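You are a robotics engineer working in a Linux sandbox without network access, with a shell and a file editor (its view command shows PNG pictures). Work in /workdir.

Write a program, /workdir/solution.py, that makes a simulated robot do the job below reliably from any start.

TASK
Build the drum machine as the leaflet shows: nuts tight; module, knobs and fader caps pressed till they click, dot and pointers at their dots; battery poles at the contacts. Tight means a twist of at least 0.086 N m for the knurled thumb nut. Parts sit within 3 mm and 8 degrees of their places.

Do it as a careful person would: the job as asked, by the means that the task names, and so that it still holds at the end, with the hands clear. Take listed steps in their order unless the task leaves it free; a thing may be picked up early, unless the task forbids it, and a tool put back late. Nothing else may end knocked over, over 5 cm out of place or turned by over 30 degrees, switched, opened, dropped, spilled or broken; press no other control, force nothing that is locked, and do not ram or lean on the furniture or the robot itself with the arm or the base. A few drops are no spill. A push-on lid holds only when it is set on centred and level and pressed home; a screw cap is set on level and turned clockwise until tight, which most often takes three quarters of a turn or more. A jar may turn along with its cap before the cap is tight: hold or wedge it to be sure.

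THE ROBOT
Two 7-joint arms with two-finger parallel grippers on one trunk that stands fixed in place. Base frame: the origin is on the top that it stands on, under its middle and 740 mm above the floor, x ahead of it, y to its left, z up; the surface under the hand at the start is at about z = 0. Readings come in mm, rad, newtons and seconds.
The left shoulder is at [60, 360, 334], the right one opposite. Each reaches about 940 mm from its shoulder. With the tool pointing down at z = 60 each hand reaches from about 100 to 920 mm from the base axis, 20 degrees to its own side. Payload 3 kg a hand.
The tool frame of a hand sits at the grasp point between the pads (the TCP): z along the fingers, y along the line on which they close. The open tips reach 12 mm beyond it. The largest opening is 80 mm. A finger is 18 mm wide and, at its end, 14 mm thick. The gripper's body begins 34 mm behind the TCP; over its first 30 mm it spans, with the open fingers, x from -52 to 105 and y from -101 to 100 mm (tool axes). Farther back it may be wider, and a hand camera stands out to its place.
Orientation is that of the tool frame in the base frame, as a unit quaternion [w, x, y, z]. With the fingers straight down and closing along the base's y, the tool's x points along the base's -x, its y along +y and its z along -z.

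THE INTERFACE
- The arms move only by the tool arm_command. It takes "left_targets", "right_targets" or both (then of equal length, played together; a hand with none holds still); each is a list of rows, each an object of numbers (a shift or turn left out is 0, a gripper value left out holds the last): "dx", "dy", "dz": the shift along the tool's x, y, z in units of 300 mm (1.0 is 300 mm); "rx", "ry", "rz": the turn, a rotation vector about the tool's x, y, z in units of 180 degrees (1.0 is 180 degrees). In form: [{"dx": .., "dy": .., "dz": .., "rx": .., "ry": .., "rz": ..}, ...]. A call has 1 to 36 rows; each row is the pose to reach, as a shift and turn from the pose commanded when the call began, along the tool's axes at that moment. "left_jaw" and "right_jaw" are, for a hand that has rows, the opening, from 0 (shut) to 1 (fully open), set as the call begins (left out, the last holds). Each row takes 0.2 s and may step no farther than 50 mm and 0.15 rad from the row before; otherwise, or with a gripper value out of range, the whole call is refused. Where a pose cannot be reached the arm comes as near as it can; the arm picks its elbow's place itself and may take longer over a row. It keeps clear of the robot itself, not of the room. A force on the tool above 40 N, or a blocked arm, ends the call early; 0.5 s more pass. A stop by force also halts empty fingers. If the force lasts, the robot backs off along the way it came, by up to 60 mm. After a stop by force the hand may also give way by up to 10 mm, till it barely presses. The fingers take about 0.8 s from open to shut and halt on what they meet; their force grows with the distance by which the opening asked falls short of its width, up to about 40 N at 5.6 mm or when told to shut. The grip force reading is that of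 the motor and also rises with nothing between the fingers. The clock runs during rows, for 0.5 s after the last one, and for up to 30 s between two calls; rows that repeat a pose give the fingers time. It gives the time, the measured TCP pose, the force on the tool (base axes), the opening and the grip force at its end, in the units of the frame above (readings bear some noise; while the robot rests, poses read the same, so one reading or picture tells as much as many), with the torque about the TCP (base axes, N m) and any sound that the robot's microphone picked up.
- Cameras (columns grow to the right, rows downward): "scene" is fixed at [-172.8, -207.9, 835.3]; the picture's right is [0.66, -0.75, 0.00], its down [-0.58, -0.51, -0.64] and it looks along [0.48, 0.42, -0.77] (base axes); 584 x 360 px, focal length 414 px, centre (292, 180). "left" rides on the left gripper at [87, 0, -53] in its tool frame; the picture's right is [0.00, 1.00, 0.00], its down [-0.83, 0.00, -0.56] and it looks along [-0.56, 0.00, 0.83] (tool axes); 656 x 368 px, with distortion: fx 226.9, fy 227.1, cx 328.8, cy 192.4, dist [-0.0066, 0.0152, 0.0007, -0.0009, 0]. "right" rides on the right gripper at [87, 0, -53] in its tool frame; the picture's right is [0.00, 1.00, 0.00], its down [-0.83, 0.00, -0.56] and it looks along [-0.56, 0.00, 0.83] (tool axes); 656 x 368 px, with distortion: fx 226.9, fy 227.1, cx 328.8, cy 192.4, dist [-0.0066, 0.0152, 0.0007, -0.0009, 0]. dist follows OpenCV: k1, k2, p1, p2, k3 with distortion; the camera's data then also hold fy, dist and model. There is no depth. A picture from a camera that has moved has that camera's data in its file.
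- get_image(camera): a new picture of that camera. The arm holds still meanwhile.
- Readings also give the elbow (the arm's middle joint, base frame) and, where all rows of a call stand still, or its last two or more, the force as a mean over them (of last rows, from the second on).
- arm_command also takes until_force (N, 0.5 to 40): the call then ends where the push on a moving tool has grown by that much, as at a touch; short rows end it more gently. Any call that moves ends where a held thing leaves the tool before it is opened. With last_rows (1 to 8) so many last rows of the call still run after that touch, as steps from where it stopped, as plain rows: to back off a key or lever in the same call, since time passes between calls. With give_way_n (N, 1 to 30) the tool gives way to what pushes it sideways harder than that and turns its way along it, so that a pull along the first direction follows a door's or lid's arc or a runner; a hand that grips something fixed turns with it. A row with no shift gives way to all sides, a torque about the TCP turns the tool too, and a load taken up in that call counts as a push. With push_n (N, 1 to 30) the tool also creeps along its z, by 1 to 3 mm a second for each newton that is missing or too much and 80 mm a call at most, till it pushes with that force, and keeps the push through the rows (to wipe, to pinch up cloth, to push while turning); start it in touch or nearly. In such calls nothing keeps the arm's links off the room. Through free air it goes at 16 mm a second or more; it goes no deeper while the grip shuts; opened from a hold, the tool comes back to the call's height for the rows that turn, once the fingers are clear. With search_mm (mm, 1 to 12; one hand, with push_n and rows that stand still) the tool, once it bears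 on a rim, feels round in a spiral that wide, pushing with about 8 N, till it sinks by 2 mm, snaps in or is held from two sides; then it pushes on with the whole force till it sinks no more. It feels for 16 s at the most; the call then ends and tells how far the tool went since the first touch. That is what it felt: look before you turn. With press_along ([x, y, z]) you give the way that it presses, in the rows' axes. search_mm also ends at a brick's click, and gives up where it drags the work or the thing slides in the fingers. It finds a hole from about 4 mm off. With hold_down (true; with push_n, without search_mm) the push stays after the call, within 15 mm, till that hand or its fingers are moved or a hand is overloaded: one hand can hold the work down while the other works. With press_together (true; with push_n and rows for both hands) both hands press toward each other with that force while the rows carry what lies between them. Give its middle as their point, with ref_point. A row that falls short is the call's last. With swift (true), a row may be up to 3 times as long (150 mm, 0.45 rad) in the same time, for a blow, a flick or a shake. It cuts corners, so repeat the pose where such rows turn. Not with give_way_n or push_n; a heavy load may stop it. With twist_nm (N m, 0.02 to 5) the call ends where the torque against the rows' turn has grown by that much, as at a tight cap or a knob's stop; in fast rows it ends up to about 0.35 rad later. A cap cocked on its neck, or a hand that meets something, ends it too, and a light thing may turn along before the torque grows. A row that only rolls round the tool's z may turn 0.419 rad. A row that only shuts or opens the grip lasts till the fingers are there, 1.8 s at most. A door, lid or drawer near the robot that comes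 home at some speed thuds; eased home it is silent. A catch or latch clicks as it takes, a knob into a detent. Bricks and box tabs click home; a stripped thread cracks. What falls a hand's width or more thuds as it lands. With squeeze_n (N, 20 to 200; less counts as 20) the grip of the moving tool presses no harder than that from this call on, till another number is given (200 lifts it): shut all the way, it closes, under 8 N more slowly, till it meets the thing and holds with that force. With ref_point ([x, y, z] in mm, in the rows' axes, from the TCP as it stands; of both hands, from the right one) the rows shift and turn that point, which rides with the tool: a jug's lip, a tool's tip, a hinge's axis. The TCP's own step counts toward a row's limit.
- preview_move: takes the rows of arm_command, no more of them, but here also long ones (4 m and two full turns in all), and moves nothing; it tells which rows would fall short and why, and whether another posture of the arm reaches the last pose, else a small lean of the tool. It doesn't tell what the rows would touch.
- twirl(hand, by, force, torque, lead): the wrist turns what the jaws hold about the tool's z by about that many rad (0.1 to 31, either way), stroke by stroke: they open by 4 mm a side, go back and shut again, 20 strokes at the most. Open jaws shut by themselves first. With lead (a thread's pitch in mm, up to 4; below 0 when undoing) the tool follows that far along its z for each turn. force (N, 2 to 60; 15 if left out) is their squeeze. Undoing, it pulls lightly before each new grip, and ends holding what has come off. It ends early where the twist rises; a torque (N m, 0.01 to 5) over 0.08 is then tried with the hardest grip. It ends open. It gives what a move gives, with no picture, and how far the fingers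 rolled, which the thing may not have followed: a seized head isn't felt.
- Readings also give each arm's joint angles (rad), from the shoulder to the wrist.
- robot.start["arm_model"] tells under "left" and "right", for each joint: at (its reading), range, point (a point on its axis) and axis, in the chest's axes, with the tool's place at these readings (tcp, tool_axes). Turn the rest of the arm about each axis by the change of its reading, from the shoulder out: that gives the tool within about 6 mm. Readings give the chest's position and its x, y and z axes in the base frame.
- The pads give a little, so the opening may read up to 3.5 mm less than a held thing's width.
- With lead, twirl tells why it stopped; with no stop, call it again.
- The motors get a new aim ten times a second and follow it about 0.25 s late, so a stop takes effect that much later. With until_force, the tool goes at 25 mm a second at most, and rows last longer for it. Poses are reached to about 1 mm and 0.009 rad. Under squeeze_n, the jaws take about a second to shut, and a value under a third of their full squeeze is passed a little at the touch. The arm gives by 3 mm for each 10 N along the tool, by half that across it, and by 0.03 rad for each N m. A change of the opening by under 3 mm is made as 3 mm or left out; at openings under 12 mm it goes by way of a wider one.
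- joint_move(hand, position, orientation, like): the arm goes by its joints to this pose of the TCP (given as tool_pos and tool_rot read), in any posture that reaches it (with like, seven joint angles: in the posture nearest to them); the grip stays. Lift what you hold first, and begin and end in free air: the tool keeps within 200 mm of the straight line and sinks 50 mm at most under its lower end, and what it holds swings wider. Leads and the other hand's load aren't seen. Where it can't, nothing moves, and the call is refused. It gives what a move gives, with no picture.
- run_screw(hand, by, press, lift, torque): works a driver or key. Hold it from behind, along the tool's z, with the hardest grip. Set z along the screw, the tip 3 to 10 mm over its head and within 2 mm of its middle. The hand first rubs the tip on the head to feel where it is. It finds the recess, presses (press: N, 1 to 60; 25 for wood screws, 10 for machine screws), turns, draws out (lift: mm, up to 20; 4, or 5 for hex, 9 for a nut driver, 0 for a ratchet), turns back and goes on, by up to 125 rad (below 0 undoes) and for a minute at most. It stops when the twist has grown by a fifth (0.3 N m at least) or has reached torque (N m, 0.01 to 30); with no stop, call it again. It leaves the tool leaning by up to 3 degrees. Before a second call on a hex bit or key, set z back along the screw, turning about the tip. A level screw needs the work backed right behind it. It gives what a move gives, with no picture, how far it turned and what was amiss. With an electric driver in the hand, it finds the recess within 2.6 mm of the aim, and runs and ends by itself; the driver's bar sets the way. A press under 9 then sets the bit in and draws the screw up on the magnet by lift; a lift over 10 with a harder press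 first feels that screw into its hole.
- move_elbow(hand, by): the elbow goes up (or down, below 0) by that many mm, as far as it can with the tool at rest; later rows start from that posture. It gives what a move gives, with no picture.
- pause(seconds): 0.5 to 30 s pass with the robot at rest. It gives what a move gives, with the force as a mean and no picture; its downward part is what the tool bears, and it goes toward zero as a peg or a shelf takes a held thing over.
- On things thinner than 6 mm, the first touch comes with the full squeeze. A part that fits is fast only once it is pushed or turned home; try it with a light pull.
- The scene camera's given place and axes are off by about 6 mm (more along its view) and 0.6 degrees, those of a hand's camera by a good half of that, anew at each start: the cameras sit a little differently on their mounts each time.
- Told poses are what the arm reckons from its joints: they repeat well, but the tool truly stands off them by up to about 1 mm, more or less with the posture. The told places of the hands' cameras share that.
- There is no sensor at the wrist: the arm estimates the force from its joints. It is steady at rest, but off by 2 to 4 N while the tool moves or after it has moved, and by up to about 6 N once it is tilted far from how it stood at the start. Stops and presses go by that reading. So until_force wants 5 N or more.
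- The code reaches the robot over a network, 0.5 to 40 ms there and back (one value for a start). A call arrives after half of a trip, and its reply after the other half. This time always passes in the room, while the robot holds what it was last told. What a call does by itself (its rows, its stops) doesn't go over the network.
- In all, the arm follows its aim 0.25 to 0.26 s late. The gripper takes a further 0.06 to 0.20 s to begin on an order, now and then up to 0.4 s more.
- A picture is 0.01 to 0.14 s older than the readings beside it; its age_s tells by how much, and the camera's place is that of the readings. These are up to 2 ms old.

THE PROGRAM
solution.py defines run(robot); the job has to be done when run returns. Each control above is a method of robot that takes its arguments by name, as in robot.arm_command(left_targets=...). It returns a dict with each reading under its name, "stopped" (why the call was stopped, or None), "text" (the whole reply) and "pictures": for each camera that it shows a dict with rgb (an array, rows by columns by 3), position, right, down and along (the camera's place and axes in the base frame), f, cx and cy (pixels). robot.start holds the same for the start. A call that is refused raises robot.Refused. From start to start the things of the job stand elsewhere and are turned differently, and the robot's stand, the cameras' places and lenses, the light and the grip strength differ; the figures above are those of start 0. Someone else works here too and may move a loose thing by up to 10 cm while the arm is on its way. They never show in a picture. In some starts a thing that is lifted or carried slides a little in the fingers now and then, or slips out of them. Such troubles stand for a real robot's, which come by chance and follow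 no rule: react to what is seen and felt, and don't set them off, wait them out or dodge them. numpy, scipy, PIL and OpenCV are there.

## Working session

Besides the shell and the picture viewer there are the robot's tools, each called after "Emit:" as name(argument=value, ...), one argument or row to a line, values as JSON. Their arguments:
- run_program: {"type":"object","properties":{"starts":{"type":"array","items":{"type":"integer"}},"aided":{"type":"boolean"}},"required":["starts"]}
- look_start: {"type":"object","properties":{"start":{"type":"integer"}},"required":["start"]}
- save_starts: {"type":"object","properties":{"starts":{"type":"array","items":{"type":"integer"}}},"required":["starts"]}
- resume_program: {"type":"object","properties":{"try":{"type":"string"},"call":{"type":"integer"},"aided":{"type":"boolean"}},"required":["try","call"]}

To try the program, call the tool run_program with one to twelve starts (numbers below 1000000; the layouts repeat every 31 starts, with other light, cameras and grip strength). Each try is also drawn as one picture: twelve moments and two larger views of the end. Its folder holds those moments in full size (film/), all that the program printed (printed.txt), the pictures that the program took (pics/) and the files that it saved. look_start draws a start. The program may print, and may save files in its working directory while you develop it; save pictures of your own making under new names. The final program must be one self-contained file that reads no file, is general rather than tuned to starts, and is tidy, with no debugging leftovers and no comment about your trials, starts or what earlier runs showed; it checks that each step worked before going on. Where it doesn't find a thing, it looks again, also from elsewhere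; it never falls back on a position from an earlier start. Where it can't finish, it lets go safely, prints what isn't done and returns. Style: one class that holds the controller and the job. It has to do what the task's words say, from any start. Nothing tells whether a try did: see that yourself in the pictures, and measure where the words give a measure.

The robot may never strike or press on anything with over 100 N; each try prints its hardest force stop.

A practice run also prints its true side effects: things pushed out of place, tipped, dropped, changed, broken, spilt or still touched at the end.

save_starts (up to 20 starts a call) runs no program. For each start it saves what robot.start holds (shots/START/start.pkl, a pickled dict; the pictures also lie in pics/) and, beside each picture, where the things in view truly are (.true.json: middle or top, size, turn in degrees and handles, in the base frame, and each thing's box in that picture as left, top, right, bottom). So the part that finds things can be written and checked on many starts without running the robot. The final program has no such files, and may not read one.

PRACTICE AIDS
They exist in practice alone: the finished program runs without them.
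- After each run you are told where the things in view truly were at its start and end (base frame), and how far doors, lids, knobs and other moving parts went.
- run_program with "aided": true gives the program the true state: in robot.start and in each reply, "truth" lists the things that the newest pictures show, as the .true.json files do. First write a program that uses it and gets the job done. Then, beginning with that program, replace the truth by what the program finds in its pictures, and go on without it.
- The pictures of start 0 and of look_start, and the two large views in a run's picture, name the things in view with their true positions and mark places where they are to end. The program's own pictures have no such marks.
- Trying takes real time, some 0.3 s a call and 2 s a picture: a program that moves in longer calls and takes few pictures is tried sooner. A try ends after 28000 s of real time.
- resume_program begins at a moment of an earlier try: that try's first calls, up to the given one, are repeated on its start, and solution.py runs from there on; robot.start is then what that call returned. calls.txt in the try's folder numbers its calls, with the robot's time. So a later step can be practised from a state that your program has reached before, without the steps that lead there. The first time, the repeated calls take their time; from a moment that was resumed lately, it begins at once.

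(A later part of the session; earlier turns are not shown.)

```bash
cd /workdir && cat src/10_geom.py src/20_kin.py src/25_room.py src/30_motion.py
```

```text
    # ------------------------------------------------------------------ geometry

    @staticmethod
    def _pose(x=0.0, y=0.0, z=0.0, yaw=0.0, pitch=0.0):
        pose = np.eye(4)
        pose[:3, :3] = Rotation.from_euler("ZY", [yaw, pitch], degrees=True).as_matrix()
        pose[:3, 3] = x, y, z
        return pose

    @classmethod
    def _down(cls, x, y, z, yaw=0.0, pitch=0.0):
        """A tool pose with the fingers down; at yaw 0 the camera is on the side of -x."""
        return cls._pose(x, y, z, yaw, pitch) @ POINTING_DOWN

    @staticmethod
    def _shifted(pose, x=0.0, y=0.0, z=0.0):
        pose = pose.copy()
        pose[:3, 3] += x, y, z
        return pose

    @staticmethod
    def _twisted(pose, twist):
        """The pose shifted by twist[:3] and turned about its origin by twist[3:] (degrees)."""
        pose = pose.copy()
        pose[:3, :3] = cv2.Rodrigues(np.radians(twist[3:6]))[0] @ pose[:3, :3]
        pose[:3, 3] += twist[:3]
        return pose

    @staticmethod
    def _between(start, end):
        """The twist, in base axes, that takes one pose to another."""
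        turn = Rotation.from_matrix(end[:3, :3] @ start[:3, :3].T).as_rotvec(degrees=True)
        return np.r_[end[:3, 3] - start[:3, 3], turn]

    @staticmethod
    def _apply(pose, points):
        return np.asarray(points, float) @ pose[:3, :3].T + pose[:3, 3]

    @staticmethod
    def _yaw(pose):
        return np.degrees(np.arctan2(-pose[0, 1], pose[1, 1]))

    @staticmethod
    def _ring(length, width, x=0.0, y=0.0, z=0.0):
        """Corners of a level rectangle, or of a circle if the width is 0, anticlockwise."""
        if width:
            flat = np.array([[1, -1], [1, 1], [-1, 1], [-1, -1]]) * [length / 2, width / 2]
        else:
            angles = np.linspace(0, 2 * np.pi, 24, endpoint=False)
            flat = np.c_[np.cos(angles), np.sin(angles)] * length / 2
        return np.c_[flat + [x, y], np.full(len(flat), z)]

    @classmethod
    def _corners(cls, solid):
        length, width, foot, top, x, y = solid[:6]
        return np.vstack([cls._ring(length, width, x, y, z) for z in (foot, top)])

    @staticmethod
    def _along(ring, spacing, margin=0.0):
        """Points on a closed polygon with their directions, as rows of six numbers."""
        rows = []
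        for start, end in zip(ring, np.roll(ring, -1, axis=0)):
            length = np.linalg.norm(end - start)
            count = max(1, int((length - 2 * margin) / spacing))
            steps = margin + (np.arange(count) + 0.5) * (length - 2 * margin) / count
            way = (end - start) / length
            rows.append(np.c_[start + steps[:, None] * way, np.tile(way, (count, 1))])
        return np.vstack(rows)

    # ------------------------------------------------------------------ kinematics

    def _read_arm(self, hand):
        """Shoulder, joint ranges and the signs that mirror this arm into a common convention."""
        model = self.robot.start["arm_model"][hand]
        mirror = np.sign(model["axis"][0][2])
        signs = np.array([mirror, 1, mirror, 1, mirror, 1, mirror])
        shoulder = np.array(model["point"][1]) + [0, 0, self.robot.start["chest position"][2]]
        return SimpleNamespace(shoulder=shoulder, signs=signs, side=np.sign(shoulder[1]),
                               limits=np.sort(np.array(model["range"]) * signs[:, None]))

    def _joints(self, hand):
        return np.array(self.state[hand + "_joint angles"]) * self.arms[hand].signs

    def _tool(self, hand):
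        w, x, y, z = self.state[hand + "_tool_rot"]
        pose = np.eye(4)
        pose[:3, :3] = Rotation.from_quat([x, y, z, w]).as_matrix()
        pose[:3, 3] = self.state[hand + "_tool_pos"]
        return pose

    @staticmethod
    def _turns(axis, angles):
        """Rotation matrices about y or z, one for each angle."""
        cos, sin = np.cos(angles), np.sin(angles)
        zero, one = np.zeros_like(cos), np.ones_like(cos)
        rows = ([cos, -sin, zero, sin, cos, zero, zero, zero, one] if axis == "z"
                else [cos, zero, sin, zero, one, zero, -sin, zero, cos])
        return np.stack(rows, -1).reshape(-1, 3, 3)

    def _chain(self, hand, joints):
        """Link rotations, elbow, wrist and tool poses for rows of joint angles."""
        joints = np.atleast_2d(joints)
        links, turn = [], np.eye(3)
        for axis, angles in zip("zyzyzyz", joints.T):
            turn = turn @ self._turns(axis, angles)
            links.append(turn)
        elbow = self.arms[hand].shoulder + links[2] @ UPPER_ARM
        wrist = elbow + links[3] @ FOREARM
        tool = np.tile(np.eye(4), (len(joints), 1, 1))
        tool[:, :3, :3], tool[:, :3, 3] = links[6], wrist + links[5] @ WRIST
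        return SimpleNamespace(links=links, elbow=elbow, wrist=wrist, tool=tool)

    def _solve(self, hand, pose):
        """All postures that reach a pose, in closed form for a sweep of the last joint."""
        arm = self.arms[hand]
        q7 = np.tile(np.arange(*arm.limits[6], 0.02), 2)
        branch = np.repeat([1, -1], len(q7) // 2)
        link6 = pose[:3, :3] @ self._turns("z", -q7)
        back = arm.shoulder - pose[:3, 3] + link6 @ WRIST
        upper, fore = np.linalg.norm(UPPER_ARM), np.linalg.norm(FOREARM)
        straight = np.arctan2(*UPPER_ARM[::2]) - np.arctan2(*FOREARM[::2])
        with np.errstate(invalid="ignore"):
            q4 = straight + np.arccos(((back ** 2).sum(1) - upper ** 2 - fore ** 2) / (2 * upper * fore))
            seen4 = -(self._turns("y", -q4) @ UPPER_ARM + FOREARM)
            seen6 = np.einsum("nji,nj->ni", link6, back)
            q6 = (branch * np.arccos(seen4[:, 2] / np.hypot(seen6[:, 0], seen6[:, 2]))
                  - np.arctan2(seen6[:, 0], seen6[:, 2]))
        seen5 = np.einsum("nij,nj->ni", self._turns("y", q6), seen6)
        q5 = np.arctan2(0.0, seen4[:, 0]) - np.arctan2(seen5[:, 1], seen5[:, 0])
        link3 = link6 @ self._turns("y", -q6) @ self._turns("z", -q5) @ self._turns("y", -q4)
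        found = []
        for lean in (1, -1):
            q1 = np.arctan2(lean * link3[:, 1, 2], lean * link3[:, 0, 2])
            q2 = lean * np.arccos(np.clip(link3[:, 2, 2], -1, 1))
            q3 = np.arctan2(lean * link3[:, 2, 1], -lean * link3[:, 2, 0])
            found.append(np.c_[q1, q2, q3, q4, q5, q6, q7])
        found = np.vstack(found)
        found[:, :6] = (found[:, :6] + np.pi) % (2 * np.pi) - np.pi
        return found[((found >= arm.limits[:, 0]) & (found <= arm.limits[:, 1])).all(1)]

    def _strain(self, hand, joints):
        """How awkward postures are: twisted, with the elbow low, or near a joint's end."""
        limits = self.arms[hand].limits
        slack = np.minimum(joints - limits[:, 0], limits[:, 1] - joints)
        slack[:, 3] = np.minimum(2 * slack[:, 3], joints[:, 3] - 0.45)
        sideways = np.abs(self._chain(hand, joints).links[3][:, 2, 1])
        return (0.3 * np.abs(joints[:, 2]) + 0.5 * np.abs(joints[:, 4]) + 4 * sideways ** 2
                + 40 * (np.maximum(0.25 - slack, 0) ** 2).sum(1))

    # ------------------------------------------------------------------ room to move in

    def _spheres(self, hand, joints, opening=FULL_OPENING, load=None):
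        """Middles and radii of the spheres that cover an arm, its fingers and points of a load."""
        chain = self._chain(hand, joints)
        fingers = FINGER_SPHERES + [0, opening / 2, 0, 0]
        extra = [fingers, fingers * [1, -1, 1, 1]] + ([] if load is None else [np.c_[load, np.ones(len(load))]])
        model = np.vstack([ARM_SPHERES, np.insert(np.vstack(extra), 0, 6, axis=1)])
        link = model[:, 0].astype(int)
        shoulder = np.broadcast_to(self.arms[hand].shoulder, chain.elbow.shape)
        origins = np.stack([shoulder] * 3 + [chain.elbow, chain.wrist, chain.wrist, chain.tool[:, :3, 3]], 1)
        turns = np.stack(chain.links, 1)
        return origins[:, link] + np.einsum("nsij,sj->nsi", turns[:, link], model[:, 1:4]), model[:, 4]

    def _base_spheres(self, hand):
        x, y, _ = self.arms[hand].shoulder
        return np.array([(x - 75, y, 40, 85), (x, y, 20, 76), (x, y, 75, 81), (x, y, 130, 79), (x, y, 180, 68),
                         (x, y, 240, 62), (x, y, 300, 62)], float)

    @staticmethod
    def _gap(middles, radii, others):
        """For each row of spheres, the least distance to some other spheres."""
        squares = ((middles ** 2).sum(2)[..., None] - 2 * middles @ others[:, :3].T + (others[:, :3] ** 2).sum(1))
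        return (np.sqrt(np.maximum(squares, 0)) - radii[:, None] - others[:, 3]).min((1, 2))

    def _robot_gap(self, hand, middles, radii, other_joints=None):
        """How far an arm stays from the other one and from its own base."""
        other = self._other(hand)
        theirs, sizes = self._spheres(other, self._joints(other) if other_joints is None else other_joints)
        rest = np.vstack([np.c_[theirs[0], sizes], self._base_spheres(other)])
        own = np.vstack([self._base_spheres(hand)] + [np.c_[middles[:1, :2].mean(1), [[62.0]]]])
        upper = np.linalg.norm(middles[:, 8:, None] - middles[:, None, :3], axis=3) - radii[8:, None] - radii[:3]
        return np.minimum.reduce([self._gap(middles, radii, rest), self._gap(middles[:, 8:], radii[8:], own),
                                  upper.min((1, 2))])

    def _room_gap(self, middles, radii, ignore=()):
        """How far spheres stay from the wall, the post, what the map holds and the things of the kit."""
        gap = np.minimum((self.wall - middles[..., 0] - radii).min(1), self._gap(middles, radii, POST_SPHERES))
        middles, radii = middles[:, 4:], radii[4:]
        cells = np.round((middles[..., :2] - MAP_CORNER) / MAP_CELL).astype(int)
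        cells = np.clip(cells, 0, np.array(MAP_SHAPE) - 1)
        above = np.maximum(middles[..., 2] - MAP_LEVELS[:, None, None] - 10, 0)
        mapped = np.hypot(self.distances[:, cells[..., 0], cells[..., 1]], above).min(0)
        gap = np.minimum(gap, (mapped - radii).min(1))
        low = middles[..., 2].min(0) - radii < 110
        if low.any():
            for thing in self._things():
                if not any(thing is other for other in ignore):
                    gap = np.minimum(gap, (self._distance(thing, middles[:, low]) - radii[low]).min(1))
        return gap

    def _distance(self, thing, points):
        """Distances of points from a thing, below zero inside it."""
        local = (points - thing.pose[:3, 3]) @ thing.pose[:3, :3]
        least = np.inf
        for length, width, foot, top, x, y, _ in BULK.get(thing.kind, SOLIDS[thing.kind]):
            out = np.abs(local - [x, y, (foot + top) / 2]) - [length / 2, width / 2, (top - foot) / 2]
            if not width:
                out[..., :2] = np.stack([np.linalg.norm(local[..., :2], axis=-1) - length / 2, -np.abs(out[..., 1])], -1)
            least = np.minimum(least, np.linalg.norm(np.maximum(out, 0), axis=-1) + np.minimum(out.max(-1), 0))
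        return least

    def _things(self):
        return self.loose + ([self.case] if self.case else [])

    @staticmethod
    def _other(hand):
        return HANDS[hand == "left"]


    # ------------------------------------------------------------------ moves

    def _call(self, control, **arguments):
        try:
            self.state = getattr(self.robot, control)(**arguments)
        except self.robot.Refused as refusal:
            raise self.Trouble(f"{control} was refused: {refusal}") from refusal
        self.clicks += any(sound in self.state["text"].partition("heard:")[2] for sound in ("snap", "click"))
        return self.state

    def _play(self, hand, poses, opening=None, **options):
        """Takes a hand through poses in one call, and keeps track of the pose last commanded."""
        start = self.aim[hand]
        rows = []
        for pose in poses:
            twist = self._between(start, pose).reshape(2, 3) @ start[:3, :3] / [[300.0], [180.0]]
            rows.append(dict(zip(("dx", "dy", "dz", "rx", "ry", "rz"), twist.ravel().tolist())))
        options[hand + "_targets"] = rows
        if opening is not None:
            options[hand + "_jaw"] = float(np.clip(opening / FULL_OPENING, 0, 1))
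        reply = self._call("arm_command", **options)
        cut = reply["stopped"] or "push_n" in options or "out of reach" in reply["text"]
        self.aim[hand] = self._tool(hand) if cut else poses[-1]
        return reply

    def _line(self, hand, pose, step=40.0, rest=1, **options):
        """Moves a hand straight to a pose, by so many mm a row, and rests there for some rows."""
        start = self.aim[hand]
        twist = self._between(start, pose)
        count = max(np.linalg.norm(twist[:3]) / step, np.linalg.norm(twist[3:]) / 7.5, 1)
        count = min(int(np.ceil(count)), 36 - rest)
        poses = [self._twisted(start, twist * row / count) for row in range(1, count + 1)]
        return self._play(hand, poses + poses[-1:] * rest, **options)

    def _jaws(self, hand, opening, **options):
        self._play(hand, [self.aim[hand]], opening, **options)
        return self.state[hand + "_width"]

    def _swing(self, hand, pose, joints):
        """Goes by the joints to a pose, in the posture given; tells whether the robot took that on."""
        x, y, z, w = Rotation.from_matrix(pose[:3, :3]).as_quat().tolist()
        try:
            reply = self._call("joint_move", hand=hand, position=pose[:3, 3].tolist(), orientation=[w, x, y, z],
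                               like=(joints * self.arms[hand].signs).tolist())
        except self.Trouble:
            return False
        self.aim[hand] = self._tool(hand) if reply["stopped"] else pose
        return True
```

```bash
cd /workdir && cat src/35_travel.py src/40_vision.py src/45_case.py
```

```text
    # ------------------------------------------------------------------ postures and routes

    def _reach(self, hand, poses, opening=FULL_OPENING, load=None, ignore=(), other_joints=None, near=None):
        """The best posture in which a hand can go straight through some poses, or None.

        It is given for the last pose, with a cost for strain, tight room and the way from near.
        """
        joints = self._solve(hand, poses[0])
        joints = joints[np.abs(joints[:, 2]) < 1.8]
        if not len(joints):
            return None
        joints = joints[np.argsort(self._strain(hand, joints))]
        joints = np.vstack([joints[:2], joints[2::4]])[:60]
        cost = np.zeros(len(joints))
        for index, pose in enumerate(poses):
            if index:
                options = self._solve(hand, pose)
                if not len(options):
                    return None
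                apart = np.abs(joints[:, None] - options).sum(2)
                joints, cost = options[apart.argmin(1)], np.where(apart.min(1) < 1.3, cost, np.inf)
            middles, radii = self._spheres(hand, joints, opening, load)
            robot = self._robot_gap(hand, middles, radii, other_joints)
            floor = (middles[..., 2] - radii)[:, :len(ARM_SPHERES)].min(1)
            room = np.minimum(self._room_gap(middles, radii, ignore), floor - 2)
            cost += (self._strain(hand, joints) + 4 * np.maximum(1 - robot / (SWING_GAP + 20), 0) ** 2
                     + 3 * np.maximum(1 - room / 15, 0) ** 2) / len(poses)
            cost[(robot < ROBOT_GAP) | (room < ROOM_GAP)] = np.inf
            if not np.isfinite(cost).any():
                return None
        if near is not None:
            cost += 0.08 * np.abs(joints - near).sum(1)
        return SimpleNamespace(cost=cost.min(), joints=joints[cost.argmin()], pose=poses[-1], hand=hand)

    @staticmethod
    def _cheapest(options):
        return min((option for option in options if option), key=lambda option: option.cost, default=None)

    def _carried(self, hand):
        """The hand's opening, and points in its frame that outline what it holds."""
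        held = self.held[hand]
        return self.state[hand + "_width"], held and self._outline(held.thing.kind, held.pose)

    def _outline(self, kind, pose):
        rings = [self._ring(length, width or length, x, y, foot) for length, width, foot, _, x, y, _ in SOLIDS[kind]]
        return self._apply(pose, np.vstack([self._along(ring, 25.0)[:, :3] for ring in rings] + rings))

    def _leg(self, hand, start, end):
        """The least gaps, to the robot and to the room, on the straight way between two postures."""
        ends = self._chain(hand, [start, end]).tool[:, :3, 3]
        count = int(max(np.abs(end - start).max() / 0.07, np.linalg.norm(ends[1] - ends[0]) / 14, 1)) + 2
        joints = np.linspace(start, end, count)
        middles, radii = self._spheres(hand, joints, *self._carried(hand))
        floor = (middles[..., 2] - radii).min(1)
        tools = self._chain(hand, joints).tool
        astray = np.linalg.norm(tools[:, :3, 3] - np.linspace(*ends, count), axis=1).max()
        tame = astray < 150 and tools[:, 2, 3].min() > ends[:, 2].min() - 30 and tools[:, 2, 2].max() < -0.6
        return SimpleNamespace(robot=self._robot_gap(hand, middles, radii).min(), tame=tame, tools=tools,
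                               room=min(self._room_gap(middles, radii).min(), floor.min() - 5))

    def _stopovers(self, hand, start, end, count):
        """Postures with the tool down and room about them, scattered along the way between two others."""
        random = np.random.default_rng(count)
        found = []
        for share in np.clip(random.uniform(-0.25, 1.25, count), 0, 1):
            scatter = random.uniform(0, count / 200)
            joints = start + share * (end - start)
            tool = self._chain(hand, joints).tool[0]
            x, y, yaw = [*tool[:2, 3], self._yaw(tool)] + scatter * random.normal(0, [130, 130, 40])
            height = max(tool[2, 3], 2 * CARRY_HEIGHT * random.uniform(0.6, 1.0)) + 300 * random.uniform() ** 2
            options = self._solve(hand, self._down(x, y, min(height, 600), yaw))
            if len(options):
                joints = joints + scatter * random.normal(0, 0.4, 7)
                found.append(options[(np.abs(options - joints).sum(1) + 0.3 * self._strain(hand, options)).argmin()])
        found = np.reshape(found, (-1, 7))
        middles, radii = self._spheres(hand, found, *self._carried(hand))
        return found[(self._robot_gap(hand, middles, radii) > ROBOT_GAP + 15) & (self._room_gap(middles, radii) > WAY_GAP)]

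    def _route(self, hand, goal):
        """The quickest chain of postures to a goal whose legs are all clear, as (posture, leg)."""
        start = self._joints(hand)
        ends = [self._leg(hand, joints, joints) for joints in (start, goal)]
        nodes = np.array([start, goal])
        legs = {}
        for count, longest in ((0, np.inf), (50, np.inf), (200, 1.5), (300, 1.2)):
            if count:
                nodes = np.vstack([nodes, self._stopovers(hand, start, goal, count)])
            places = self._chain(hand, nodes).tool[:, :3, 3]
            spans = np.abs(nodes[:, None] - nodes).max(2)
            costs = 1.0 + spans + 0.002 * np.linalg.norm(places[:, None] - places, axis=2)
            costs[spans > longest] = np.inf
            for _ in range(1 + count):
                before = shortest_path(costs, indices=0, return_predecessors=True)[1]
                if before[1] < 0:
                    break
                chain = [1]
                while chain[0]:
                    chain.insert(0, before[chain[0]])
                pairs = list(zip(chain, chain[1:]))
                for pair in pairs:
                    leg = legs[pair] = legs.get(pair) or self._leg(hand, *nodes[list(pair)])
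                    tight = [ends[node] for node in pair if node < 2]
                    if (not leg.tame or leg.room < min([WAY_GAP] + [end.room - 1.5 for end in tight])
                            or leg.robot < min([ROBOT_GAP + 12] + [end.robot - 3 for end in tight])):
                        costs[pair] = np.inf
                if all(np.isfinite(costs[pair]) for pair in pairs):
                    return [(nodes[pair[1]], legs[pair]) for pair in pairs]
        raise self.Trouble(f"the {hand} hand has no clear way")

    def _travel(self, goal):
        """Takes a hand to a goal as _reach gives it: by the joints, or by rows close to the robot."""
        hand = goal.hand
        route = self._route(hand, goal.joints)
        self.parked.discard(hand)
        for joints, leg in route:
            pose = goal.pose if joints is route[-1][0] else leg.tools[-1]
            if leg.robot < SWING_GAP or not self._swing(hand, pose, joints):
                self._follow(hand, [*leg.tools[1:-1], pose])
            self._expect_at(hand, pose)

    def _follow(self, hand, poses):
        """Goes by rows along a dense trail of poses."""
        rows = [self.aim[hand]]
        for pose, after in zip(poses, poses[1:]):
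            step = self._between(rows[-1], after)
            if np.linalg.norm(step[:3]) > 40 or np.linalg.norm(step[3:]) > 8:
                rows.append(pose)
        rows.append(poses[-1])
        rows = [self._twisted(start, self._between(start, end) * share) for start, end in zip(rows, rows[1:])
                for share in ((0.5, 1.0) if np.linalg.norm(self._between(start, end)[3:]) > 8 else (1.0,))]
        for first in range(0, len(rows), 18):
            if self._play(hand, rows[first:first + 18])["stopped"]:
                return

    def _expect_at(self, hand, pose):
        miss = self._between(self._tool(hand), pose)
        if self.state["stopped"] or np.linalg.norm(miss[:3]) > 6 or np.linalg.norm(miss[3:]) > 4:
            raise self.Trouble(f"the {hand} hand did not arrive: {self.state['stopped'] or 'it fell short'}")

    def _rest_posture(self, hand, point):
        """A posture up and out of the way, with the shoulder's slim side turned to a point."""
        arm = self.arms[hand]
        toward = np.arctan2(*(point[:2] - arm.shoulder[:2])[::-1])
        turn = arm.side * np.clip(arm.side * toward, -1.7, 0.3)
        outward = arm.side * 0.95 - turn
        return np.array([turn, -0.12, outward, 1.1, 0.0, 2.04 + 0.12 * np.cos(outward), 0.0])

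    def _park(self, hand, point):
        if hand in self.parked and np.linalg.norm(point[:2] - self.arms[hand].shoulder[:2]) > 480:
            return
        joints = self._rest_posture(hand, point)
        if np.abs(joints - self._joints(hand)).max() > 0.15:
            self._travel(SimpleNamespace(hand=hand, joints=joints, pose=self._chain(hand, joints).tool[0]))
        self.parked.add(hand)

    def _look(self, hand, x, y, height=SURVEY_HEIGHT):
        """A picture from about straight above a point, or None if the camera cannot get there."""
        poses = [self._down(0, 0, 0, yaw, pitch) for yaw in range(0, 360, 30) for pitch in (30, 10)]
        poses = [self._shifted(pose, *([x, y, height] - pose[:3, :3] @ CAMERA)) for pose in poses]
        for pitched in (poses[::2], poses[1::2]):
            goal = self._cheapest(self._reach(hand, [pose], *self._carried(hand), near=self._joints(hand))
                                  for pose in pitched)
            if goal:
                self._travel(goal)
                return self._snap(hand)
        return None

    # ------------------------------------------------------------------ pictures and model fits

    def _snap(self, camera):
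        picture = self.robot.get_image(camera=camera)["pictures"][camera]
        rgb = picture["rgb"].astype(np.float32)
        view = SimpleNamespace(
            camera=camera, rgb=cv2.GaussianBlur(rgb, (0, 0), 0.6),
            light=cv2.GaussianBlur((rgb / 255) ** GAMMA, (0, 0), 0.6),
            centre=np.array(picture["position"], float),
            axes=np.stack([picture["right"], picture["down"], picture["along"]], 1),
            focal=np.array([picture["f"], picture.get("fy", picture["f"])]),
            middle=np.array([picture["cx"], picture["cy"]]),
            dist=np.array(picture.get("dist", np.zeros(5)), float), tool=None, width=0.0)
        if camera in HANDS:
            view.tool, view.width = self._tool(camera), self.state[camera + "_width"]
        return view

    def _eye(self, view, mount=None):
        """Place and axes of a view's camera, corrected by how it sits on its mount."""
        mount = self.mount[view.camera] if mount is None else mount
        return view.centre + view.axes @ mount[:3], view.axes @ cv2.Rodrigues(np.radians(mount[3:]))[0]

    def _project(self, view, points, mount=None):
        """Pixels of points; those behind or far beside the camera land far outside the picture."""
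        centre, axes = self._eye(view, mount)
        local = (np.asarray(points) - centre) @ axes
        depth = np.maximum(local[..., 2], 1.0)
        x, y = local[..., 0] / depth, local[..., 1] / depth
        k1, k2, p1, p2, k3 = view.dist
        square = np.minimum(x * x + y * y, 3.2)
        gain = 1 + square * (k1 + square * (k2 + square * k3))
        near = square < 3.2
        bent = np.stack([x * gain + near * (2 * p1 * x * y + p2 * (square + 2 * x * x)),
                         y * gain + near * (2 * p2 * x * y + p1 * (square + 2 * y * y))], -1)
        return np.clip(bent * view.focal + view.middle, -5000, 5000)

    def _backproject(self, view, pixel, height):
        """The point at a height that a pixel shows."""
        (fx, fy), (cx, cy) = view.focal, view.middle
        lens = np.array([[fx, 0, cx], [0, fy, cy], [0, 0, 1]])
        x, y = cv2.undistortPoints(np.array([[pixel]], float), lens, view.dist)[0, 0]
        centre, axes = self._eye(view)
        ray = axes @ [x, y, 1.0]
        return centre + ray * (height - centre[2]) / min(ray[2], -1e-3)

    def _paint(self, view, hulls, grow=0):
        """Mask of the pixels covered by convex point sets."""
        mask = np.zeros(view.rgb.shape[:2], np.uint8)
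        for points in hulls:
            pixels = cv2.convexHull(np.round(self._project(view, points) * 8).astype(np.int32))
            cv2.fillConvexPoly(mask, pixels, 1, shift=3)
        if grow:
            mask = cv2.dilate(mask, np.ones((2 * grow + 1,) * 2, np.uint8))
        return mask > 0

    def _hulls(self, kind, pose):
        return [self._apply(pose, self._corners(solid)) for solid in SOLIDS[kind]]

    def _finger_mask(self, view):
        """Pixels hidden by the camera's own fingers."""
        if view.tool is None:
            return np.zeros(view.rgb.shape[:2], bool)
        pieces = [[(9, 0, 12), (9, 14, 12), (9, 0, -5), (9, 14, -5)],
                  [(9, 8, -5), (9, 15, -5), (11, 10, -22), (11, 27, -22), (11, 10, -45), (11, 27, -45)]]
        return self._paint(view, [
            self._apply(view.tool, [(face * x, side * (y + view.width / 2), z)
                                    for x, y, z in piece for face in (1, -1)])
            for piece in pieces for side in (1, -1)], grow=3)

    @staticmethod
    def _sample(image, pixels):
        pixels = np.asarray(pixels, np.float32)
        return cv2.remap(image, pixels[..., 0], pixels[..., 1], cv2.INTER_LINEAR,
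                         borderMode=cv2.BORDER_REPLICATE)

    @staticmethod
    def _lookup(mask, pixels, outside):
        """A mask's values at pixels, and a given value at or beyond the picture's border."""
        column, row = np.moveaxis(np.round(pixels).astype(int), -1, 0)
        within = (column > 2) & (column < mask.shape[1] - 3) & (row > 2) & (row < mask.shape[0] - 3)
        return np.where(within, mask[row * within, column * within], outside)

    def _silhouette(self, view, solids, pose, spacing=1.5):
        """Edge points, in a part's frame, of the outline that its solids have in this view."""
        eye = self._apply(np.linalg.inv(pose), self._eye(view)[0])
        outlines = []
        for length, width, foot, top, x, y, radius in solids:
            core = self._corners((length - 2 * radius, max(0, width - 2 * radius), foot + radius, top - radius, x, y))
            pixels = self._project(view, self._apply(pose, core)).astype(np.float32)
            order = cv2.convexHull(pixels, clockwise=True, returnPoints=False)[:, 0]
            rows = self._along(core[order], spacing, margin=1.0 if width else 0.0)
            out = np.cross(rows[:, :3] - eye, rows[:, 3:])
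            rows[:, :3] += radius * out / np.linalg.norm(out, axis=1, keepdims=True)
            outlines.append(rows)
        if len(solids) > 1:
            flat = [self._project(view, self._apply(pose, self._corners(solid))) for solid in solids]
            hulls = [cv2.convexHull(pixels.astype(np.float32)) for pixels in flat]
            for index, rows in enumerate(outlines):
                outlines[index] = rows[[
                    all(cv2.pointPolygonTest(hull, pixel, True) < -1 for hull in hulls[:index] + hulls[index + 1:])
                    for pixel in self._project(view, self._apply(pose, rows[:, :3])).tolist()]]
        return np.vstack(outlines)

    def _edge_hits(self, view, image, pose, edges, reach, hidden, mount):
        """Searches across each model edge for the step in the picture that belongs to it.

        In an image of one channel the inner side has to be the brighter one; in a colour image
        the step is sought between the colours on its two sides.
        """
        pixels = self._project(view, self._apply(pose, edges[:, :3]), mount)
        way = self._project(view, self._apply(pose, edges[:, :3] + 0.2 * edges[:, 3:]), mount) - pixels
        way /= np.linalg.norm(way, axis=1, keepdims=True) + 1e-9
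        out = np.c_[-way[:, 1], way[:, 0]]
        offsets = np.arange(-reach - 1.5, reach + 1.51, 0.25)
        across = pixels[:, None] + offsets[:, None] * out[:, None]
        profile = sum(self._sample(image, across + step * way[:, None]) for step in (-1, 0, 1)) / 3
        level = profile.reshape(len(profile), -1).mean(1) + 0.004
        profile = (profile.T * 255 / GAMMA * level ** (1 / GAMMA - 1)).T
        if profile.ndim == 3:
            contrast = profile[:, :4].mean(1) - profile[:, -4:].mean(1)
            contrast /= np.linalg.norm(contrast, axis=1, keepdims=True) + 1e-6
            profile = np.einsum("nkc,nc->nk", profile, contrast)
        fall = profile[:, :-8] - profile[:, 8:]
        best = fall.argmax(1)
        peak = np.clip(best, 2, fall.shape[1] - 3)
        before, top, after = (fall[np.arange(len(peak)), peak + step] for step in (-2, 0, 2))
        offset = offsets[4 + peak] + 0.25 * (before - after) / np.minimum(before - 2 * top + after, -1e-3)
        visible = ~self._lookup(hidden, pixels, True)
        return SimpleNamespace(edges=edges, pixels=pixels + offset[:, None] * out, out=out, visible=visible,
                               good=visible & (best == peak) & (top > 7))

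    def _fit(self, shots, pose, freedoms, reaches, mount=None, stiffness=0.0):
        """Fits a pose, and a camera's mount if one is given, to the edges in some pictures.

        A shot is (view, image, function giving the model's edges for a pose, hidden pixels), and
        the freedoms are twists. Returns the pose, the mount and the share of edges that match.
        """
        freedoms = np.array(freedoms, float).reshape(-1, 6)
        count = len(freedoms)
        values = np.zeros(count + (0 if mount is None else 6))
        prior = np.r_[np.full(count, stiffness), [0.1] * 3, [1.0] * 3][:len(values)] + 1e-3

        def unpack(values):
            return (self._twisted(pose, values[:count] @ freedoms),
                    None if mount is None else mount + values[count:])

        def misses(values):
            placed, seat = unpack(values)
            return np.concatenate([
                ((self._project(shot[0], self._apply(placed, hit.edges[hit.good, :3]), seat)
                  - hit.pixels[hit.good]) * hit.out[hit.good]).sum(1) for shot, hit in zip(shots, hits)])

        for reach in reaches:
            placed, seat = unpack(values)
            hits = [self._edge_hits(view, image, placed, edges(placed), reach, hidden, seat)
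                    for view, image, edges, hidden in shots]
            for _ in range(3):
                miss = misses(values)
                slope = np.stack([(misses(values + step) - miss) / 0.01 for step in 0.01 * np.eye(len(values))], 1)
                weight = 1 / (1 + (miss / max(0.5, reach / 4)) ** 2)
                values = values - np.linalg.solve((slope.T * weight) @ slope + np.diag(prior),
                                                  (slope.T * weight) @ miss + prior * values)
        matched = int((np.abs(misses(values)) < 1.0).sum())
        placed, seat = unpack(values)
        return SimpleNamespace(pose=placed, mount=seat, matched=matched,
                               share=matched / max(1, sum(hit.visible.sum() for hit in hits)))


    # ------------------------------------------------------------------ models to fit

    def _part_shot(self, view, kind, hide=()):
        hidden = self._finger_mask(view) | self._paint(view, hide, grow=2)
        if kind == "plate":
            return view, view.light.min(2), lambda pose: self._plate_edges(view, pose), hidden
        return view, view.light, lambda pose: self._silhouette(view, SOLIDS[kind], pose), hidden

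    def _plate_edges(self, view, pose):
        """The plate's printed dots, and those edges of its face that hide their own walls."""
        top = SOLIDS["plate"][0][3]
        openings = [self._ring(32.2, 32.2, x, y, top) for x, y in SWITCHES]
        openings += [self._ring(5.3, 60.3, x, 0.0, top) for x, _ in STEMS]
        rows = np.vstack([self._along(self._ring(*SOLIDS["plate"][0][:2], z=top), 4.0, margin=2.0)]
                         + [self._along(ring[::-1], 2.5, margin=1.0) for ring in openings]
                         + [self._along(self._ring(8.4, 0, x, y, top)[::-1], 2.0) for x, y in SHAFTS])
        toward = self._apply(np.linalg.inv(pose), self._eye(view)[0]) - rows[:, :3]
        rows = rows[toward[:, 0] * rows[:, 4] < toward[:, 1] * rows[:, 3]]
        return np.vstack([rows] + [self._along(self._ring(4.1, 0, x, 82.75, top)[::-2], 2.0) for x, _ in SHAFTS])

    def _board_edges(self):
        """Outlines of the bright things on the case's board."""
        rings = [self._ring(15.7, 15.7, x, y, 30.3) for x, y in SWITCHES]
        rings += [self._ring(9.4, 71.4, x, 0.0, 32.7) for x, _ in STEMS]
        rings.append(self._ring(37.6, 17.7, *SOCKET, 21.6))
        straight = [self._along(ring, 3.0, margin=2.0) for ring in rings]
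        round_ = [self._along(self._ring(15.1, 0, x, y, 30.3), 3.0) for x, y in SHAFTS]
        return np.vstack(straight + round_)

    def _case_shots(self, view, hide=()):
        """Shots of the case's outline, and of its face as it is by now: the board or the plate."""
        fitted = [hull for step in self.done if step.kind != "plate" for hull in self._hulls(step.kind, self._seat(step))]
        hidden = self._finger_mask(view) | self._paint(view, [*hide, *fitted], grow=2)
        outline = view, view.light, lambda pose: self._silhouette(view, SOLIDS["case"], pose, 4.0), hidden
        for step in self.done:
            if step.kind == "plate":
                return [outline, (view, view.light.min(2), lambda pose: self._plate_edges(
                    view, pose @ self._pose(*step.seat)) + [*step.seat, 0, 0, 0], hidden)]
        board = self._board_edges()
        return [outline, (view, view.light[..., 0].copy(), lambda pose: board, hidden)]

    def _seat(self, step, turn=0.0):
        return self.case.pose @ self._pose(*step.seat, turn)
```

```bash
cd /workdir && cat src/48_find.py src/50_survey.py src/55_plan.py src/99_run.py
```

```text
    # ------------------------------------------------------------------ finding things

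    def _tint(self, view):
        """Adds to a view how its pixels differ from the table: in red, in blue and in brightness.

        The three are logarithms, and the first two, taken against green, give hue and saturation.
        """
        if hasattr(view, "tint"):
            return view
        logs = np.log(view.rgb + 6)
        tint = np.dstack([logs[..., 0] - logs[..., 1], logs[..., 2] - logs[..., 1], logs.mean(2)])
        if view.camera not in self.table_tint:
            counts, reds, blues = np.histogram2d(tint[..., 0].ravel(), tint[..., 1].ravel(), 40,
                                                 [(-0.35, 0.02), (-0.6, -0.1)])
            red, blue = np.unravel_index(ndimage.gaussian_filter(counts, 1.5).argmax(), counts.shape)
            like = np.hypot(tint[..., 0] - reds[red], tint[..., 1] - blues[blue]) < 0.07
            self.table_tint[view.camera] = np.median(tint[like], 0)
        view.tint = tint - self.table_tint[view.camera]
        view.saturation = np.hypot(view.tint[..., 0], view.tint[..., 1])
        view.hue = np.degrees(np.arctan2(view.tint[..., 1], view.tint[..., 0]))
        view.fingers = self._finger_mask(view)
        view.table = (view.saturation < 0.09) & (np.abs(view.tint[..., 2] + 0.3) < 0.9) & ~view.fingers
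        view.table = cv2.medianBlur(view.table.astype(np.uint8), 3) > 0
        if view.table.mean() > 0.1:
            view.tint[..., 2] -= np.median(view.tint[view.table, 2])
        return view

    def _coloured(self, view, colour):
        if colour == "black":
            return (view.saturation < 0.3) & (view.tint[..., 2] < -0.25) & ~view.table & ~view.fingers
        low, high, least = COLOURS[colour]
        mask = ((view.hue - low) % 360 < high - low) & (view.saturation > least) & ~view.fingers
        return mask & ~self._coloured(view, "red") if colour == "orange" else mask

    def _blobs(self, view, colour):
        """The patches of a colour, each with its convex outline and the share of table around it."""
        size = int(np.clip(2 * view.focal[0] / view.centre[2], 1, 4))
        kernel = cv2.getStructuringElement(cv2.MORPH_ELLIPSE, (2 * size + 1,) * 2)
        mask = cv2.morphologyEx(self._coloured(view, colour).astype(np.uint8), cv2.MORPH_CLOSE, kernel)
        mask = cv2.morphologyEx(mask, cv2.MORPH_OPEN, cv2.getStructuringElement(cv2.MORPH_CROSS, (3, 3)))
        for contour in cv2.findContours(mask, cv2.RETR_LIST, cv2.CHAIN_APPROX_SIMPLE)[0]:
            hull = cv2.convexHull(contour)[:, 0].astype(np.float32)
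            area = cv2.contourArea(hull)
            if area > 14 and -cv2.contourArea(contour, oriented=True) > 0.6 * area:
                moments = cv2.moments(hull)
                middle = np.array([moments["m10"], moments["m01"]]) / moments["m00"]
                rim = self._along(np.c_[hull - middle, np.zeros(len(hull))], 2.0)[:, :2]
                rim += rim / np.linalg.norm(rim, axis=1, keepdims=True) * (2.5 + size)
                free = self._lookup(view.table, middle + rim, False).mean()
                yield SimpleNamespace(hull=hull, area=area, middle=middle, free=free)

    def _match(self, view, blob, kind, level=0.0):
        """The pose in which a part that stands at some level covers a patch best, and how well."""
        corners = np.vstack([self._corners(solid) for solid in COLOURED.get(kind, SOLIDS[kind])])
        inside = corners.mean(0)
        place = self._backproject(view, blob.middle, level + inside[2])
        best = 0.0, None
        for yaw in range(0, SYMMETRY[kind] or 1, 6):
            pose = self._pose(yaw=yaw)
            pose[:3, 3] = place - pose[:3, :3] @ inside
            hull = cv2.convexHull(self._project(view, self._apply(pose, corners)).astype(np.float32))
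            area = cv2.contourArea(hull)
            if not 0.35 < blob.area / max(area, 1) < 2.2:
                break
            common = cv2.intersectConvexConvex(hull, blob.hull)[0]
            best = max(best, (common / (area + blob.area - common), pose), key=lambda pair: pair[0])
        if best[1] is None or kind not in MARKS:
            return best
        return best[0], self._faced(view, kind, best[1], inside)

    def _faced(self, view, kind, pose, about=(0.0, 0.0, 0.0)):
        """The pose turned, among those that look alike, so that the part's mark is where it shows."""
        points, tint = MARKS[kind]
        poses = [pose @ self._pose(*about, yaw) @ self._pose(*-np.array(about))
                 for yaw in range(0, 360, SYMMETRY[kind] or 1)]
        pixels = self._project(view, np.array([self._apply(pose, points) for pose in poses]))
        shown = self._sample(view.tint, pixels).mean(1) @ tint
        return poses[ndimage.gaussian_filter1d(shown, len(shown) / 72, mode="wrap").argmax()]

    def _sightings(self, view, sorts=STOCK):
        """The small parts that a view shows on the table."""
        self._tint(view)
        found = []
        for colour in sorted({colour for _, colour in sorts}):
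            for blob in self._blobs(view, colour):
                for kind in [kind for kind, own in sorts if own == colour and blob.free > 0.3]:
                    cover, pose = self._match(view, blob, kind)
                    if cover > 0.45:
                        found.append(SimpleNamespace(kind=kind, colour=colour, pose=pose, view=view,
                                                     score=cover * min(1.0, 0.3 + blob.free)))
        return found

    def _parts_in(self, views, sorts=STOCK):
        """The small parts that several views agree on, the surest first."""
        sightings = sorted((seen for view in views for seen in self._sightings(view, sorts)),
                           key=lambda seen: -seen.score)
        parts = []
        while sightings:
            part = sightings[0]
            same = [seen for seen in sightings if self._sort(seen) == self._sort(part) and self._apart(seen, part) < 16]
            sightings = [seen for seen in sightings if not any(seen is other for other in same)]
            weights = [seen.score * (seen.view.centre[2] / np.linalg.norm(seen.view.centre - seen.pose[:3, 3])) ** 4
                       for seen in same]
            place = np.average([seen.pose[:3, 3] for seen in same], 0, weights)
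            part = SimpleNamespace(kind=part.kind, colour=part.colour, pose=same[np.argmax(weights)].pose.copy(),
                                   score=sum(seen.score for seen in same))
            part.pose[:3, 3] = place
            for view in views:
                pixel = self._project(view, place + [0, 0, 8])
                if not any(seen.view is view for seen in same) and not self._lookup(view.fingers, pixel, True):
                    part.score -= 0.6 if self._lookup(view.table, pixel, False) else 0.2
            parts.append(part)
        kept = []
        for part in sorted(parts, key=lambda part: -part.score - (part.kind == "battery")):
            if part.score > 0.3 and all(self._distance(other, part.pose[:3, 3]) > 6 for other in kept):
                kept.append(part)
        return kept

    @staticmethod
    def _sort(part):
        return part.kind, part.colour

    @staticmethod
    def _apart(one, other):
        return np.linalg.norm(one.pose[:2, 3] - other.pose[:2, 3])

    def _grid(self, height):
        """The middles of the map's cells, at a height."""
        cells = np.moveaxis(np.indices(MAP_SHAPE), 0, -1) * MAP_CELL + MAP_CORNER
        return np.dstack([cells, np.full(MAP_SHAPE, height)])

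    def _rectangles(self, views, length, width, height, count):
        """The poses in which a rectangle at some height best fills a gap in the table that views show."""
        grid = self._grid(height)
        pixels = [self._project(self._tint(view), grid) for view in views]
        table = np.any([self._lookup(view.table, at, False) for view, at in zip(views, pixels)], 0)
        seen = np.any([~self._lookup(view.fingers, at, True) for view, at in zip(views, pixels)], 0)
        filled = np.where(table, -1.0, seen).astype(np.float32)
        around = np.moveaxis(np.indices((71, 71)) - 35, 0, -1) * MAP_CELL
        yaws = np.arange(0, 180, 3)
        scores = []
        for yaw in yaws:
            out = (np.abs(around @ self._pose(yaw=yaw)[:2, :2]) - [length / 2, width / 2]).max(2)
            kernel = np.where(out < -20, 0.15, np.clip(-out / 5, -1, 1) * (out < 15)).astype(np.float32)
            scores.append(cv2.filter2D(filled, -1, kernel / np.abs(kernel).sum()))
        best = np.max(scores, 0)
        peaks = np.argwhere((best == ndimage.maximum_filter(best, 9)) & (best > 0.3))
        peaks = sorted(map(tuple, peaks), key=lambda cell: -best[cell])[:count]
        return [self._pose(*grid[cell][:2], 0.0, yaws[np.argmax(scores, 0)[cell]]) for cell in peaks]

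    def _find_large(self, kind, views):
        """The empty case or the loose plate: the best fit among the gaps of its size, or None."""
        length, width, height = (234.0, 186.0, 30.0) if kind == "case" else (208.0, 180.0, 3.0)
        fits = []
        for guess in self._rectangles(views, length, width, height, 4):
            showing = sorted(views, key=lambda view: -self._showing(view, guess))[:2]
            for view in showing:
                shots = self._case_shots(view) if kind == "case" else [self._part_shot(view, kind)]
                fits += [self._fit(shots, guess @ self._pose(yaw=yaw), ON_TABLE, (7, 5, 3, 2, 2)) for yaw in (0, 180)]
        best = max(fits, key=lambda fit: fit.share * fit.matched, default=None)
        return best and best.share > 0.45 and SimpleNamespace(kind=kind, colour="cream", pose=best.pose, score=best.share)

    def _showing(self, view, pose):
        """How much of a large thing a view shows, and how squarely."""
        points = self._apply(pose, [(x, y, 20) for x in range(-100, 101, 40) for y in range(-80, 81, 40)])
        shown = ~self._lookup(self._tint(view).fingers, self._project(view, points), True)
        return shown.mean() ** 2 * view.centre[2] / np.linalg.norm(view.centre - pose[:3, 3])

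    def _carve(self, views):
        """Takes out of the map all that lies on or above the lines of sight to the bare table."""
        for view in views:
            patches = ndimage.label(ndimage.binary_erosion(self._tint(view).table, np.ones((3, 3))))[0]
            bare = (patches > 0) & (np.bincount(patches.ravel())[patches] > 2500)
            cells = np.argwhere(self.solid)
            points = np.c_[cells[:, 1:] * MAP_CELL + MAP_CORNER, MAP_LEVELS[cells[:, 0]]]
            passed = self._lookup(bare, self._project(view, points), False) & (points[:, 2] < view.centre[2] - 30)
            self.solid[tuple(cells[passed].T)] = False
            self.solid = np.logical_and.accumulate(self.solid)
        ground = self._grid(0.0)
        depths = np.flatnonzero((~self.solid[0]).sum(1) >= 12)
        self.wall = max(self.wall, ground[depths.max(initial=0), 0, 0])
        own = ground[..., 0] < 60
        for arm in self.arms.values():
            own |= np.linalg.norm(ground[..., :2] - arm.shoulder[:2], axis=2) < 100
        self.solid[:, own | (np.linalg.norm(ground, axis=2) < 90)] = False
        for thing in self._things():
            small = thing.kind in SYMMETRY
            covered = self._distance(thing, ground) < (14 if small else 22)
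            if small and self.solid[MAP_LEVELS == 30][0][covered].sum() > (self._distance(thing, ground + [0, 0, 8]) < 3).sum():
                covered &= ~self.solid[MAP_LEVELS == 70][0]
            self.solid[:, covered] = False
        self._slope_leaflets(ground[..., 0])
        for level, solid in zip(self.distances, self.solid):
            level[:] = (cv2.distanceTransform((~solid).astype(np.uint8), cv2.DIST_L2, 5) - 0.5) * MAP_CELL


    def _slope_leaflets(self, depth):
        """Cuts the map back to the leaning faces of the leaflets, known by their long, straight feet."""
        before_wall = self.solid[0, depth[:, 0] < self.wall - 45]
        fronts = depth[np.maximum(len(before_wall) - np.logical_and.accumulate(before_wall[::-1]).sum(0), 0), 0]
        places, counts = np.unique(fronts[(fronts > 300) & (fronts < self.wall - 100)], return_counts=True)
        if counts.max(initial=0) > 20:
            foot = places[counts.argmax()]
            along = ndimage.binary_closing(np.abs(fronts - foot) <= 15, np.ones(12))
            along = ndimage.binary_opening(along, np.ones(30))
            face = (depth - foot + 5) / np.tan(np.radians(LEAFLET_LEAN))
            self.solid[(MAP_LEVELS[:, None, None] > np.maximum(face - 5, 0)) & (depth > foot - 16) & along] = False
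    # ------------------------------------------------------------------ survey

    def _rise(self):
        """Takes both hands from where they start to a height that clears all that stands about."""
        for hand in HANDS:
            x, _, z = self.aim[hand][:3, 3]
            self._line(hand, self._shifted(self.aim[hand], x=min(0, 590 - x), z=max(0, 370 - z)), rest=0)

    def _take_over(self, hand, point):
        """Gets the other arm out of the way of work at a point."""
        self._park(self._other(hand), point)

    def _survey(self):
        """Maps the room, finds the kit and calibrates both cameras."""
        self._rise()
        views = []
        for hand in HANDS:
            self._take_over(hand, np.array([320.0, 60.0]))
            views += filter(None, [self._look(hand, x, y) for x, y in SURVEY_SPOTS[hand]])
        self.case = self._find_large("case", views)
        if not self.case:
            raise self.Trouble("the case is not to be seen")
        self._carve(views)
        for hand in reversed(HANDS):
            self._calibrate(hand, [view for view in views if view.camera == hand])
        self.loose = list(filter(None, [self._find_large("plate", views)]))
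        for part in self._parts_in(views):
            if sum(self._sort(part) == self._sort(other) for other in self.loose) < STOCK[self._sort(part)]:
                self.loose.append(part)
        self.solid[:] = True
        self._carve(views)

    def _calibrate(self, hand, views):
        """Finds how a hand's camera sits on its mount, from several sides of the empty case."""
        self._take_over(hand, self.case.pose[:3, 3])
        views = [view for view in views if self._showing(view, self.case.pose) > 0.4]
        goals = []
        for yaw in range(0, 360, 45):
            for x, y in [(0, 0), (60, 0), (-60, 0), (0, 50), (0, -50)]:
                goal = self._reach(hand, [self.case.pose @ self._down(x, y, 115, yaw)], near=self._joints(hand))
                if goal:
                    goal.cost += np.hypot(x, y) / 100
                    goals.append(goal)
        for _ in range(2):
            goal = self._cheapest(goals)
            if not goal:
                raise self.Trouble(f"the {hand} camera cannot get over the case")
            self._travel(goal)
            self._settle(hand)
            views.append(self._snap(hand))
            for other in goals:
                other.cost += 3 * (1 + goal.pose[:3, 0] @ other.pose[:3, 0])
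        shots = [self._case_shots(view)[1] for view in views]
        rough = self._fit(shots[:-2] or shots, self.case.pose, ON_TABLE, (7, 5, 3, 2), np.zeros(6))
        fit = self._fit(shots, rough.pose, ON_TABLE, (12, 8, 6, 4, 3, 2, 2), rough.mount)
        if fit.share < 0.5:
            raise self.Trouble(f"the {hand} camera's pictures of the case do not agree")
        self.case.pose, self.mount[hand] = fit.pose, fit.mount

    def _settle(self, hand):
        self._play(hand, [self.aim[hand]])


    # ------------------------------------------------------------------ plans

    def _grip(self, kind, yaw, lean=0.0):
        """A tool pose on a part, in the part's frame."""
        height = HANDLING[kind].tips + 5 * np.cos(np.radians(lean)) + 9 * abs(np.sin(np.radians(lean)))
        middle = HANDLE if kind == "plate" else (0.0, 0.0)
        return self._down(*middle, height, yaw, lean) @ self._pose(z=5 - TIP)

    @staticmethod
    def _span(kind, grip):
        """The width of a part between the fingers."""
        length, width = SOLIDS[kind][kind == "plate"][:2]
        return np.abs(grip[:2, 1]) @ [length, width] if width else length

    def _dip(self, hand, pose, foot, opening, ignore, near=None):
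        """The goal from which a hand goes straight down to a pose, where its part's foot is that high."""
        poses = [self._raised(pose, share * (CARRY_HEIGHT - foot)) for share in (0.0, 0.5, 1.0)]
        return self._reach(hand, poses, opening, ignore=ignore, near=near,
                           other_joints=self._rest_posture(self._other(hand), pose[:3, 3]))

    def _raised(self, pose, height):
        """A tool pose drawn up by some height, and back a little if the tool leans."""
        return self._shifted(pose, *(-height * pose[:2, 2]), height)

    def _picks(self, hand, part, yaws, leans=(0,), ignore=()):
        """The ways in which a hand can take a part."""
        picks = []
        for yaw, lean in product(yaws, leans):
            grip = self._grip(part.kind, yaw, lean)
            opening = self._span(part.kind, grip) + 2 * GRIP_ROOM
            pick = self._dip(hand, part.pose @ grip, part.pose[2, 3], opening, [part, *ignore], self._joints(hand))
            if pick:
                askew = 2.0 * bool(SYMMETRY.get(part.kind) and yaw % 90)
                vars(pick).update(part=part, yaw=yaw, grip=grip, opening=opening, cost=pick.cost + abs(lean) / 15 + askew)
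                picks.append(pick)
        return picks

    def _seatings(self, hand, step):
        """The ways in which a hand can bring a part to a step's seat."""
        way = HANDLING[step.kind]
        beside = step.kind == "pad" and any(
            other.seat[1:] == step.seat[1:] and abs(other.seat[0] - step.seat[0]) < 50 for other in self.done)
        seatings = []
        for yaw in way.grips[::2 if beside else 1]:
            grip = self._grip(step.kind, yaw)
            seating = self._dip(hand, self._seat(step) @ grip, step.seat[2], self._span(step.kind, grip) + way.free,
                                [self.case])
            if seating and step.kind == "nut":
                back, on = self._stroke(hand, seating.joints, self._rest_posture(self._other(hand), seating.pose[:3, 3]))
                seating.cost += 400 / (back + on) - on / 400 if back + on >= 60 and on >= 30 else np.inf
            if seating and np.isfinite(seating.cost):
                seating.yaw = yaw
                seatings.append(seating)
        return seatings

    def _stroke(self, hand, joints, other_joints=None):
        """By how many degrees a hand in some posture can roll anticlockwise and clockwise."""
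        rolls = np.arange(-260, 261, 5)
        sweep = joints + np.outer(np.radians(rolls), np.eye(7)[6])
        middles, radii = self._spheres(hand, sweep, 30.0)
        limits = self.arms[hand].limits[6]
        clear = ((self._robot_gap(hand, middles, radii, other_joints) > ROBOT_GAP + 4)
                 & (self._room_gap(middles, radii, [self.case]) > 8)
                 & (np.abs(sweep[:, 6] - limits.mean()) < np.ptp(limits) / 2 - 0.6))
        stretches = ndimage.label(clear | (rolls == 0))[0]
        window = rolls[stretches == stretches[rolls == 0]]
        return -window[0], window[-1]

    def _plan(self, parts, step, seatings, ignore=()):
        """The cheapest way to take one of some parts straight to a step's seat, or None."""
        way = HANDLING[step.kind]
        return self._cheapest(
            SimpleNamespace(pick=pick, seating=seating, turn=seating.yaw - pick.yaw,
                            cost=pick.cost + seating.cost + 0.3 * np.abs(pick.joints - seating.joints).sum()
                            + (hand in self.parked) - getattr(part, "measured", False))
            for hand in HANDS if seatings[hand] for part in parts
            for pick in self._picks(hand, part, way.grips, ignore=ignore)
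            for seating in seatings[hand] if (seating.yaw - pick.yaw) % way.turn == 0)

    def _spots(self, part, yaw, hands):
        """Free places on the table for a part, the handiest first for some hands."""
        places = np.array(list(product(range(140, 560, 20), range(-600, 701, 20), [0.0])))
        outline = self._outline(part.kind, self._pose(yaw=yaw)) * [1, 1, 0]
        points = places[:, None] + np.vstack([outline, outline / 2, outline[:1] * 0]) + [0, 0, 3]
        radii = np.zeros(points.shape[1])
        bases = np.vstack([self._base_spheres(hand) for hand in HANDS])
        room = np.minimum(self._room_gap(points, radii, [part]), self._gap(points, radii, bases))
        cost = np.linalg.norm(places - part.pose[:3, 3], axis=1) - 3 * np.minimum(room, 60)
        for hand in HANDS:
            reach = np.linalg.norm(places[:, :2] - self.arms[hand].shoulder[:2], axis=1)
            cost += 3 * np.maximum(320 - reach, (reach - 730) * (hand in hands)).clip(0)
        cost += 3 * np.maximum(220 - np.linalg.norm(places, axis=1), 0)
        cost[room < (8 if part.kind == "plate" else 28)] = np.inf
        return [self._pose(*places[index], yaw) for index in np.argsort(cost)[:30:5] if np.isfinite(cost[index])]

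    def _relay_plan(self, parts, step, seatings):
        """A way to set one of some parts down where it can be taken straight to a step's seat, or None."""
        yaws = range(0, 360, 30 if step.kind in ("nut", "knob", "pad") else 90)
        picks = [pick for hand in HANDS for part in parts
                 for pick in self._picks(hand, part, yaws, (0, -15, 15, -28, 30, 48))]
        finisher = self._cheapest(seatings["left"] + seatings["right"]).hand
        for pick, turn in product(sorted(picks, key=lambda pick: pick.cost)[:5], (0, 30, -30, 90, -90, 180)):
            relays = []
            for spot in self._spots(pick.part, self._yaw(pick.part.pose) + turn, (pick.hand, finisher)):
                drop = self._dip(pick.hand, spot @ pick.grip, 0.0, pick.opening, [pick.part], pick.joints)
                plan = drop and self._plan([SimpleNamespace(kind=step.kind, pose=spot)], step, seatings, [pick.part])
                if plan:
                    relays.append(SimpleNamespace(pick=pick, drop=drop, spot=spot, cost=drop.cost + plan.cost
                                                  + 0.3 * np.abs(drop.joints - pick.joints).sum()))
            if relays:
                return self._cheapest(relays)
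        return None

def run(robot):
    DrumMachineBuilder(robot).build()
```

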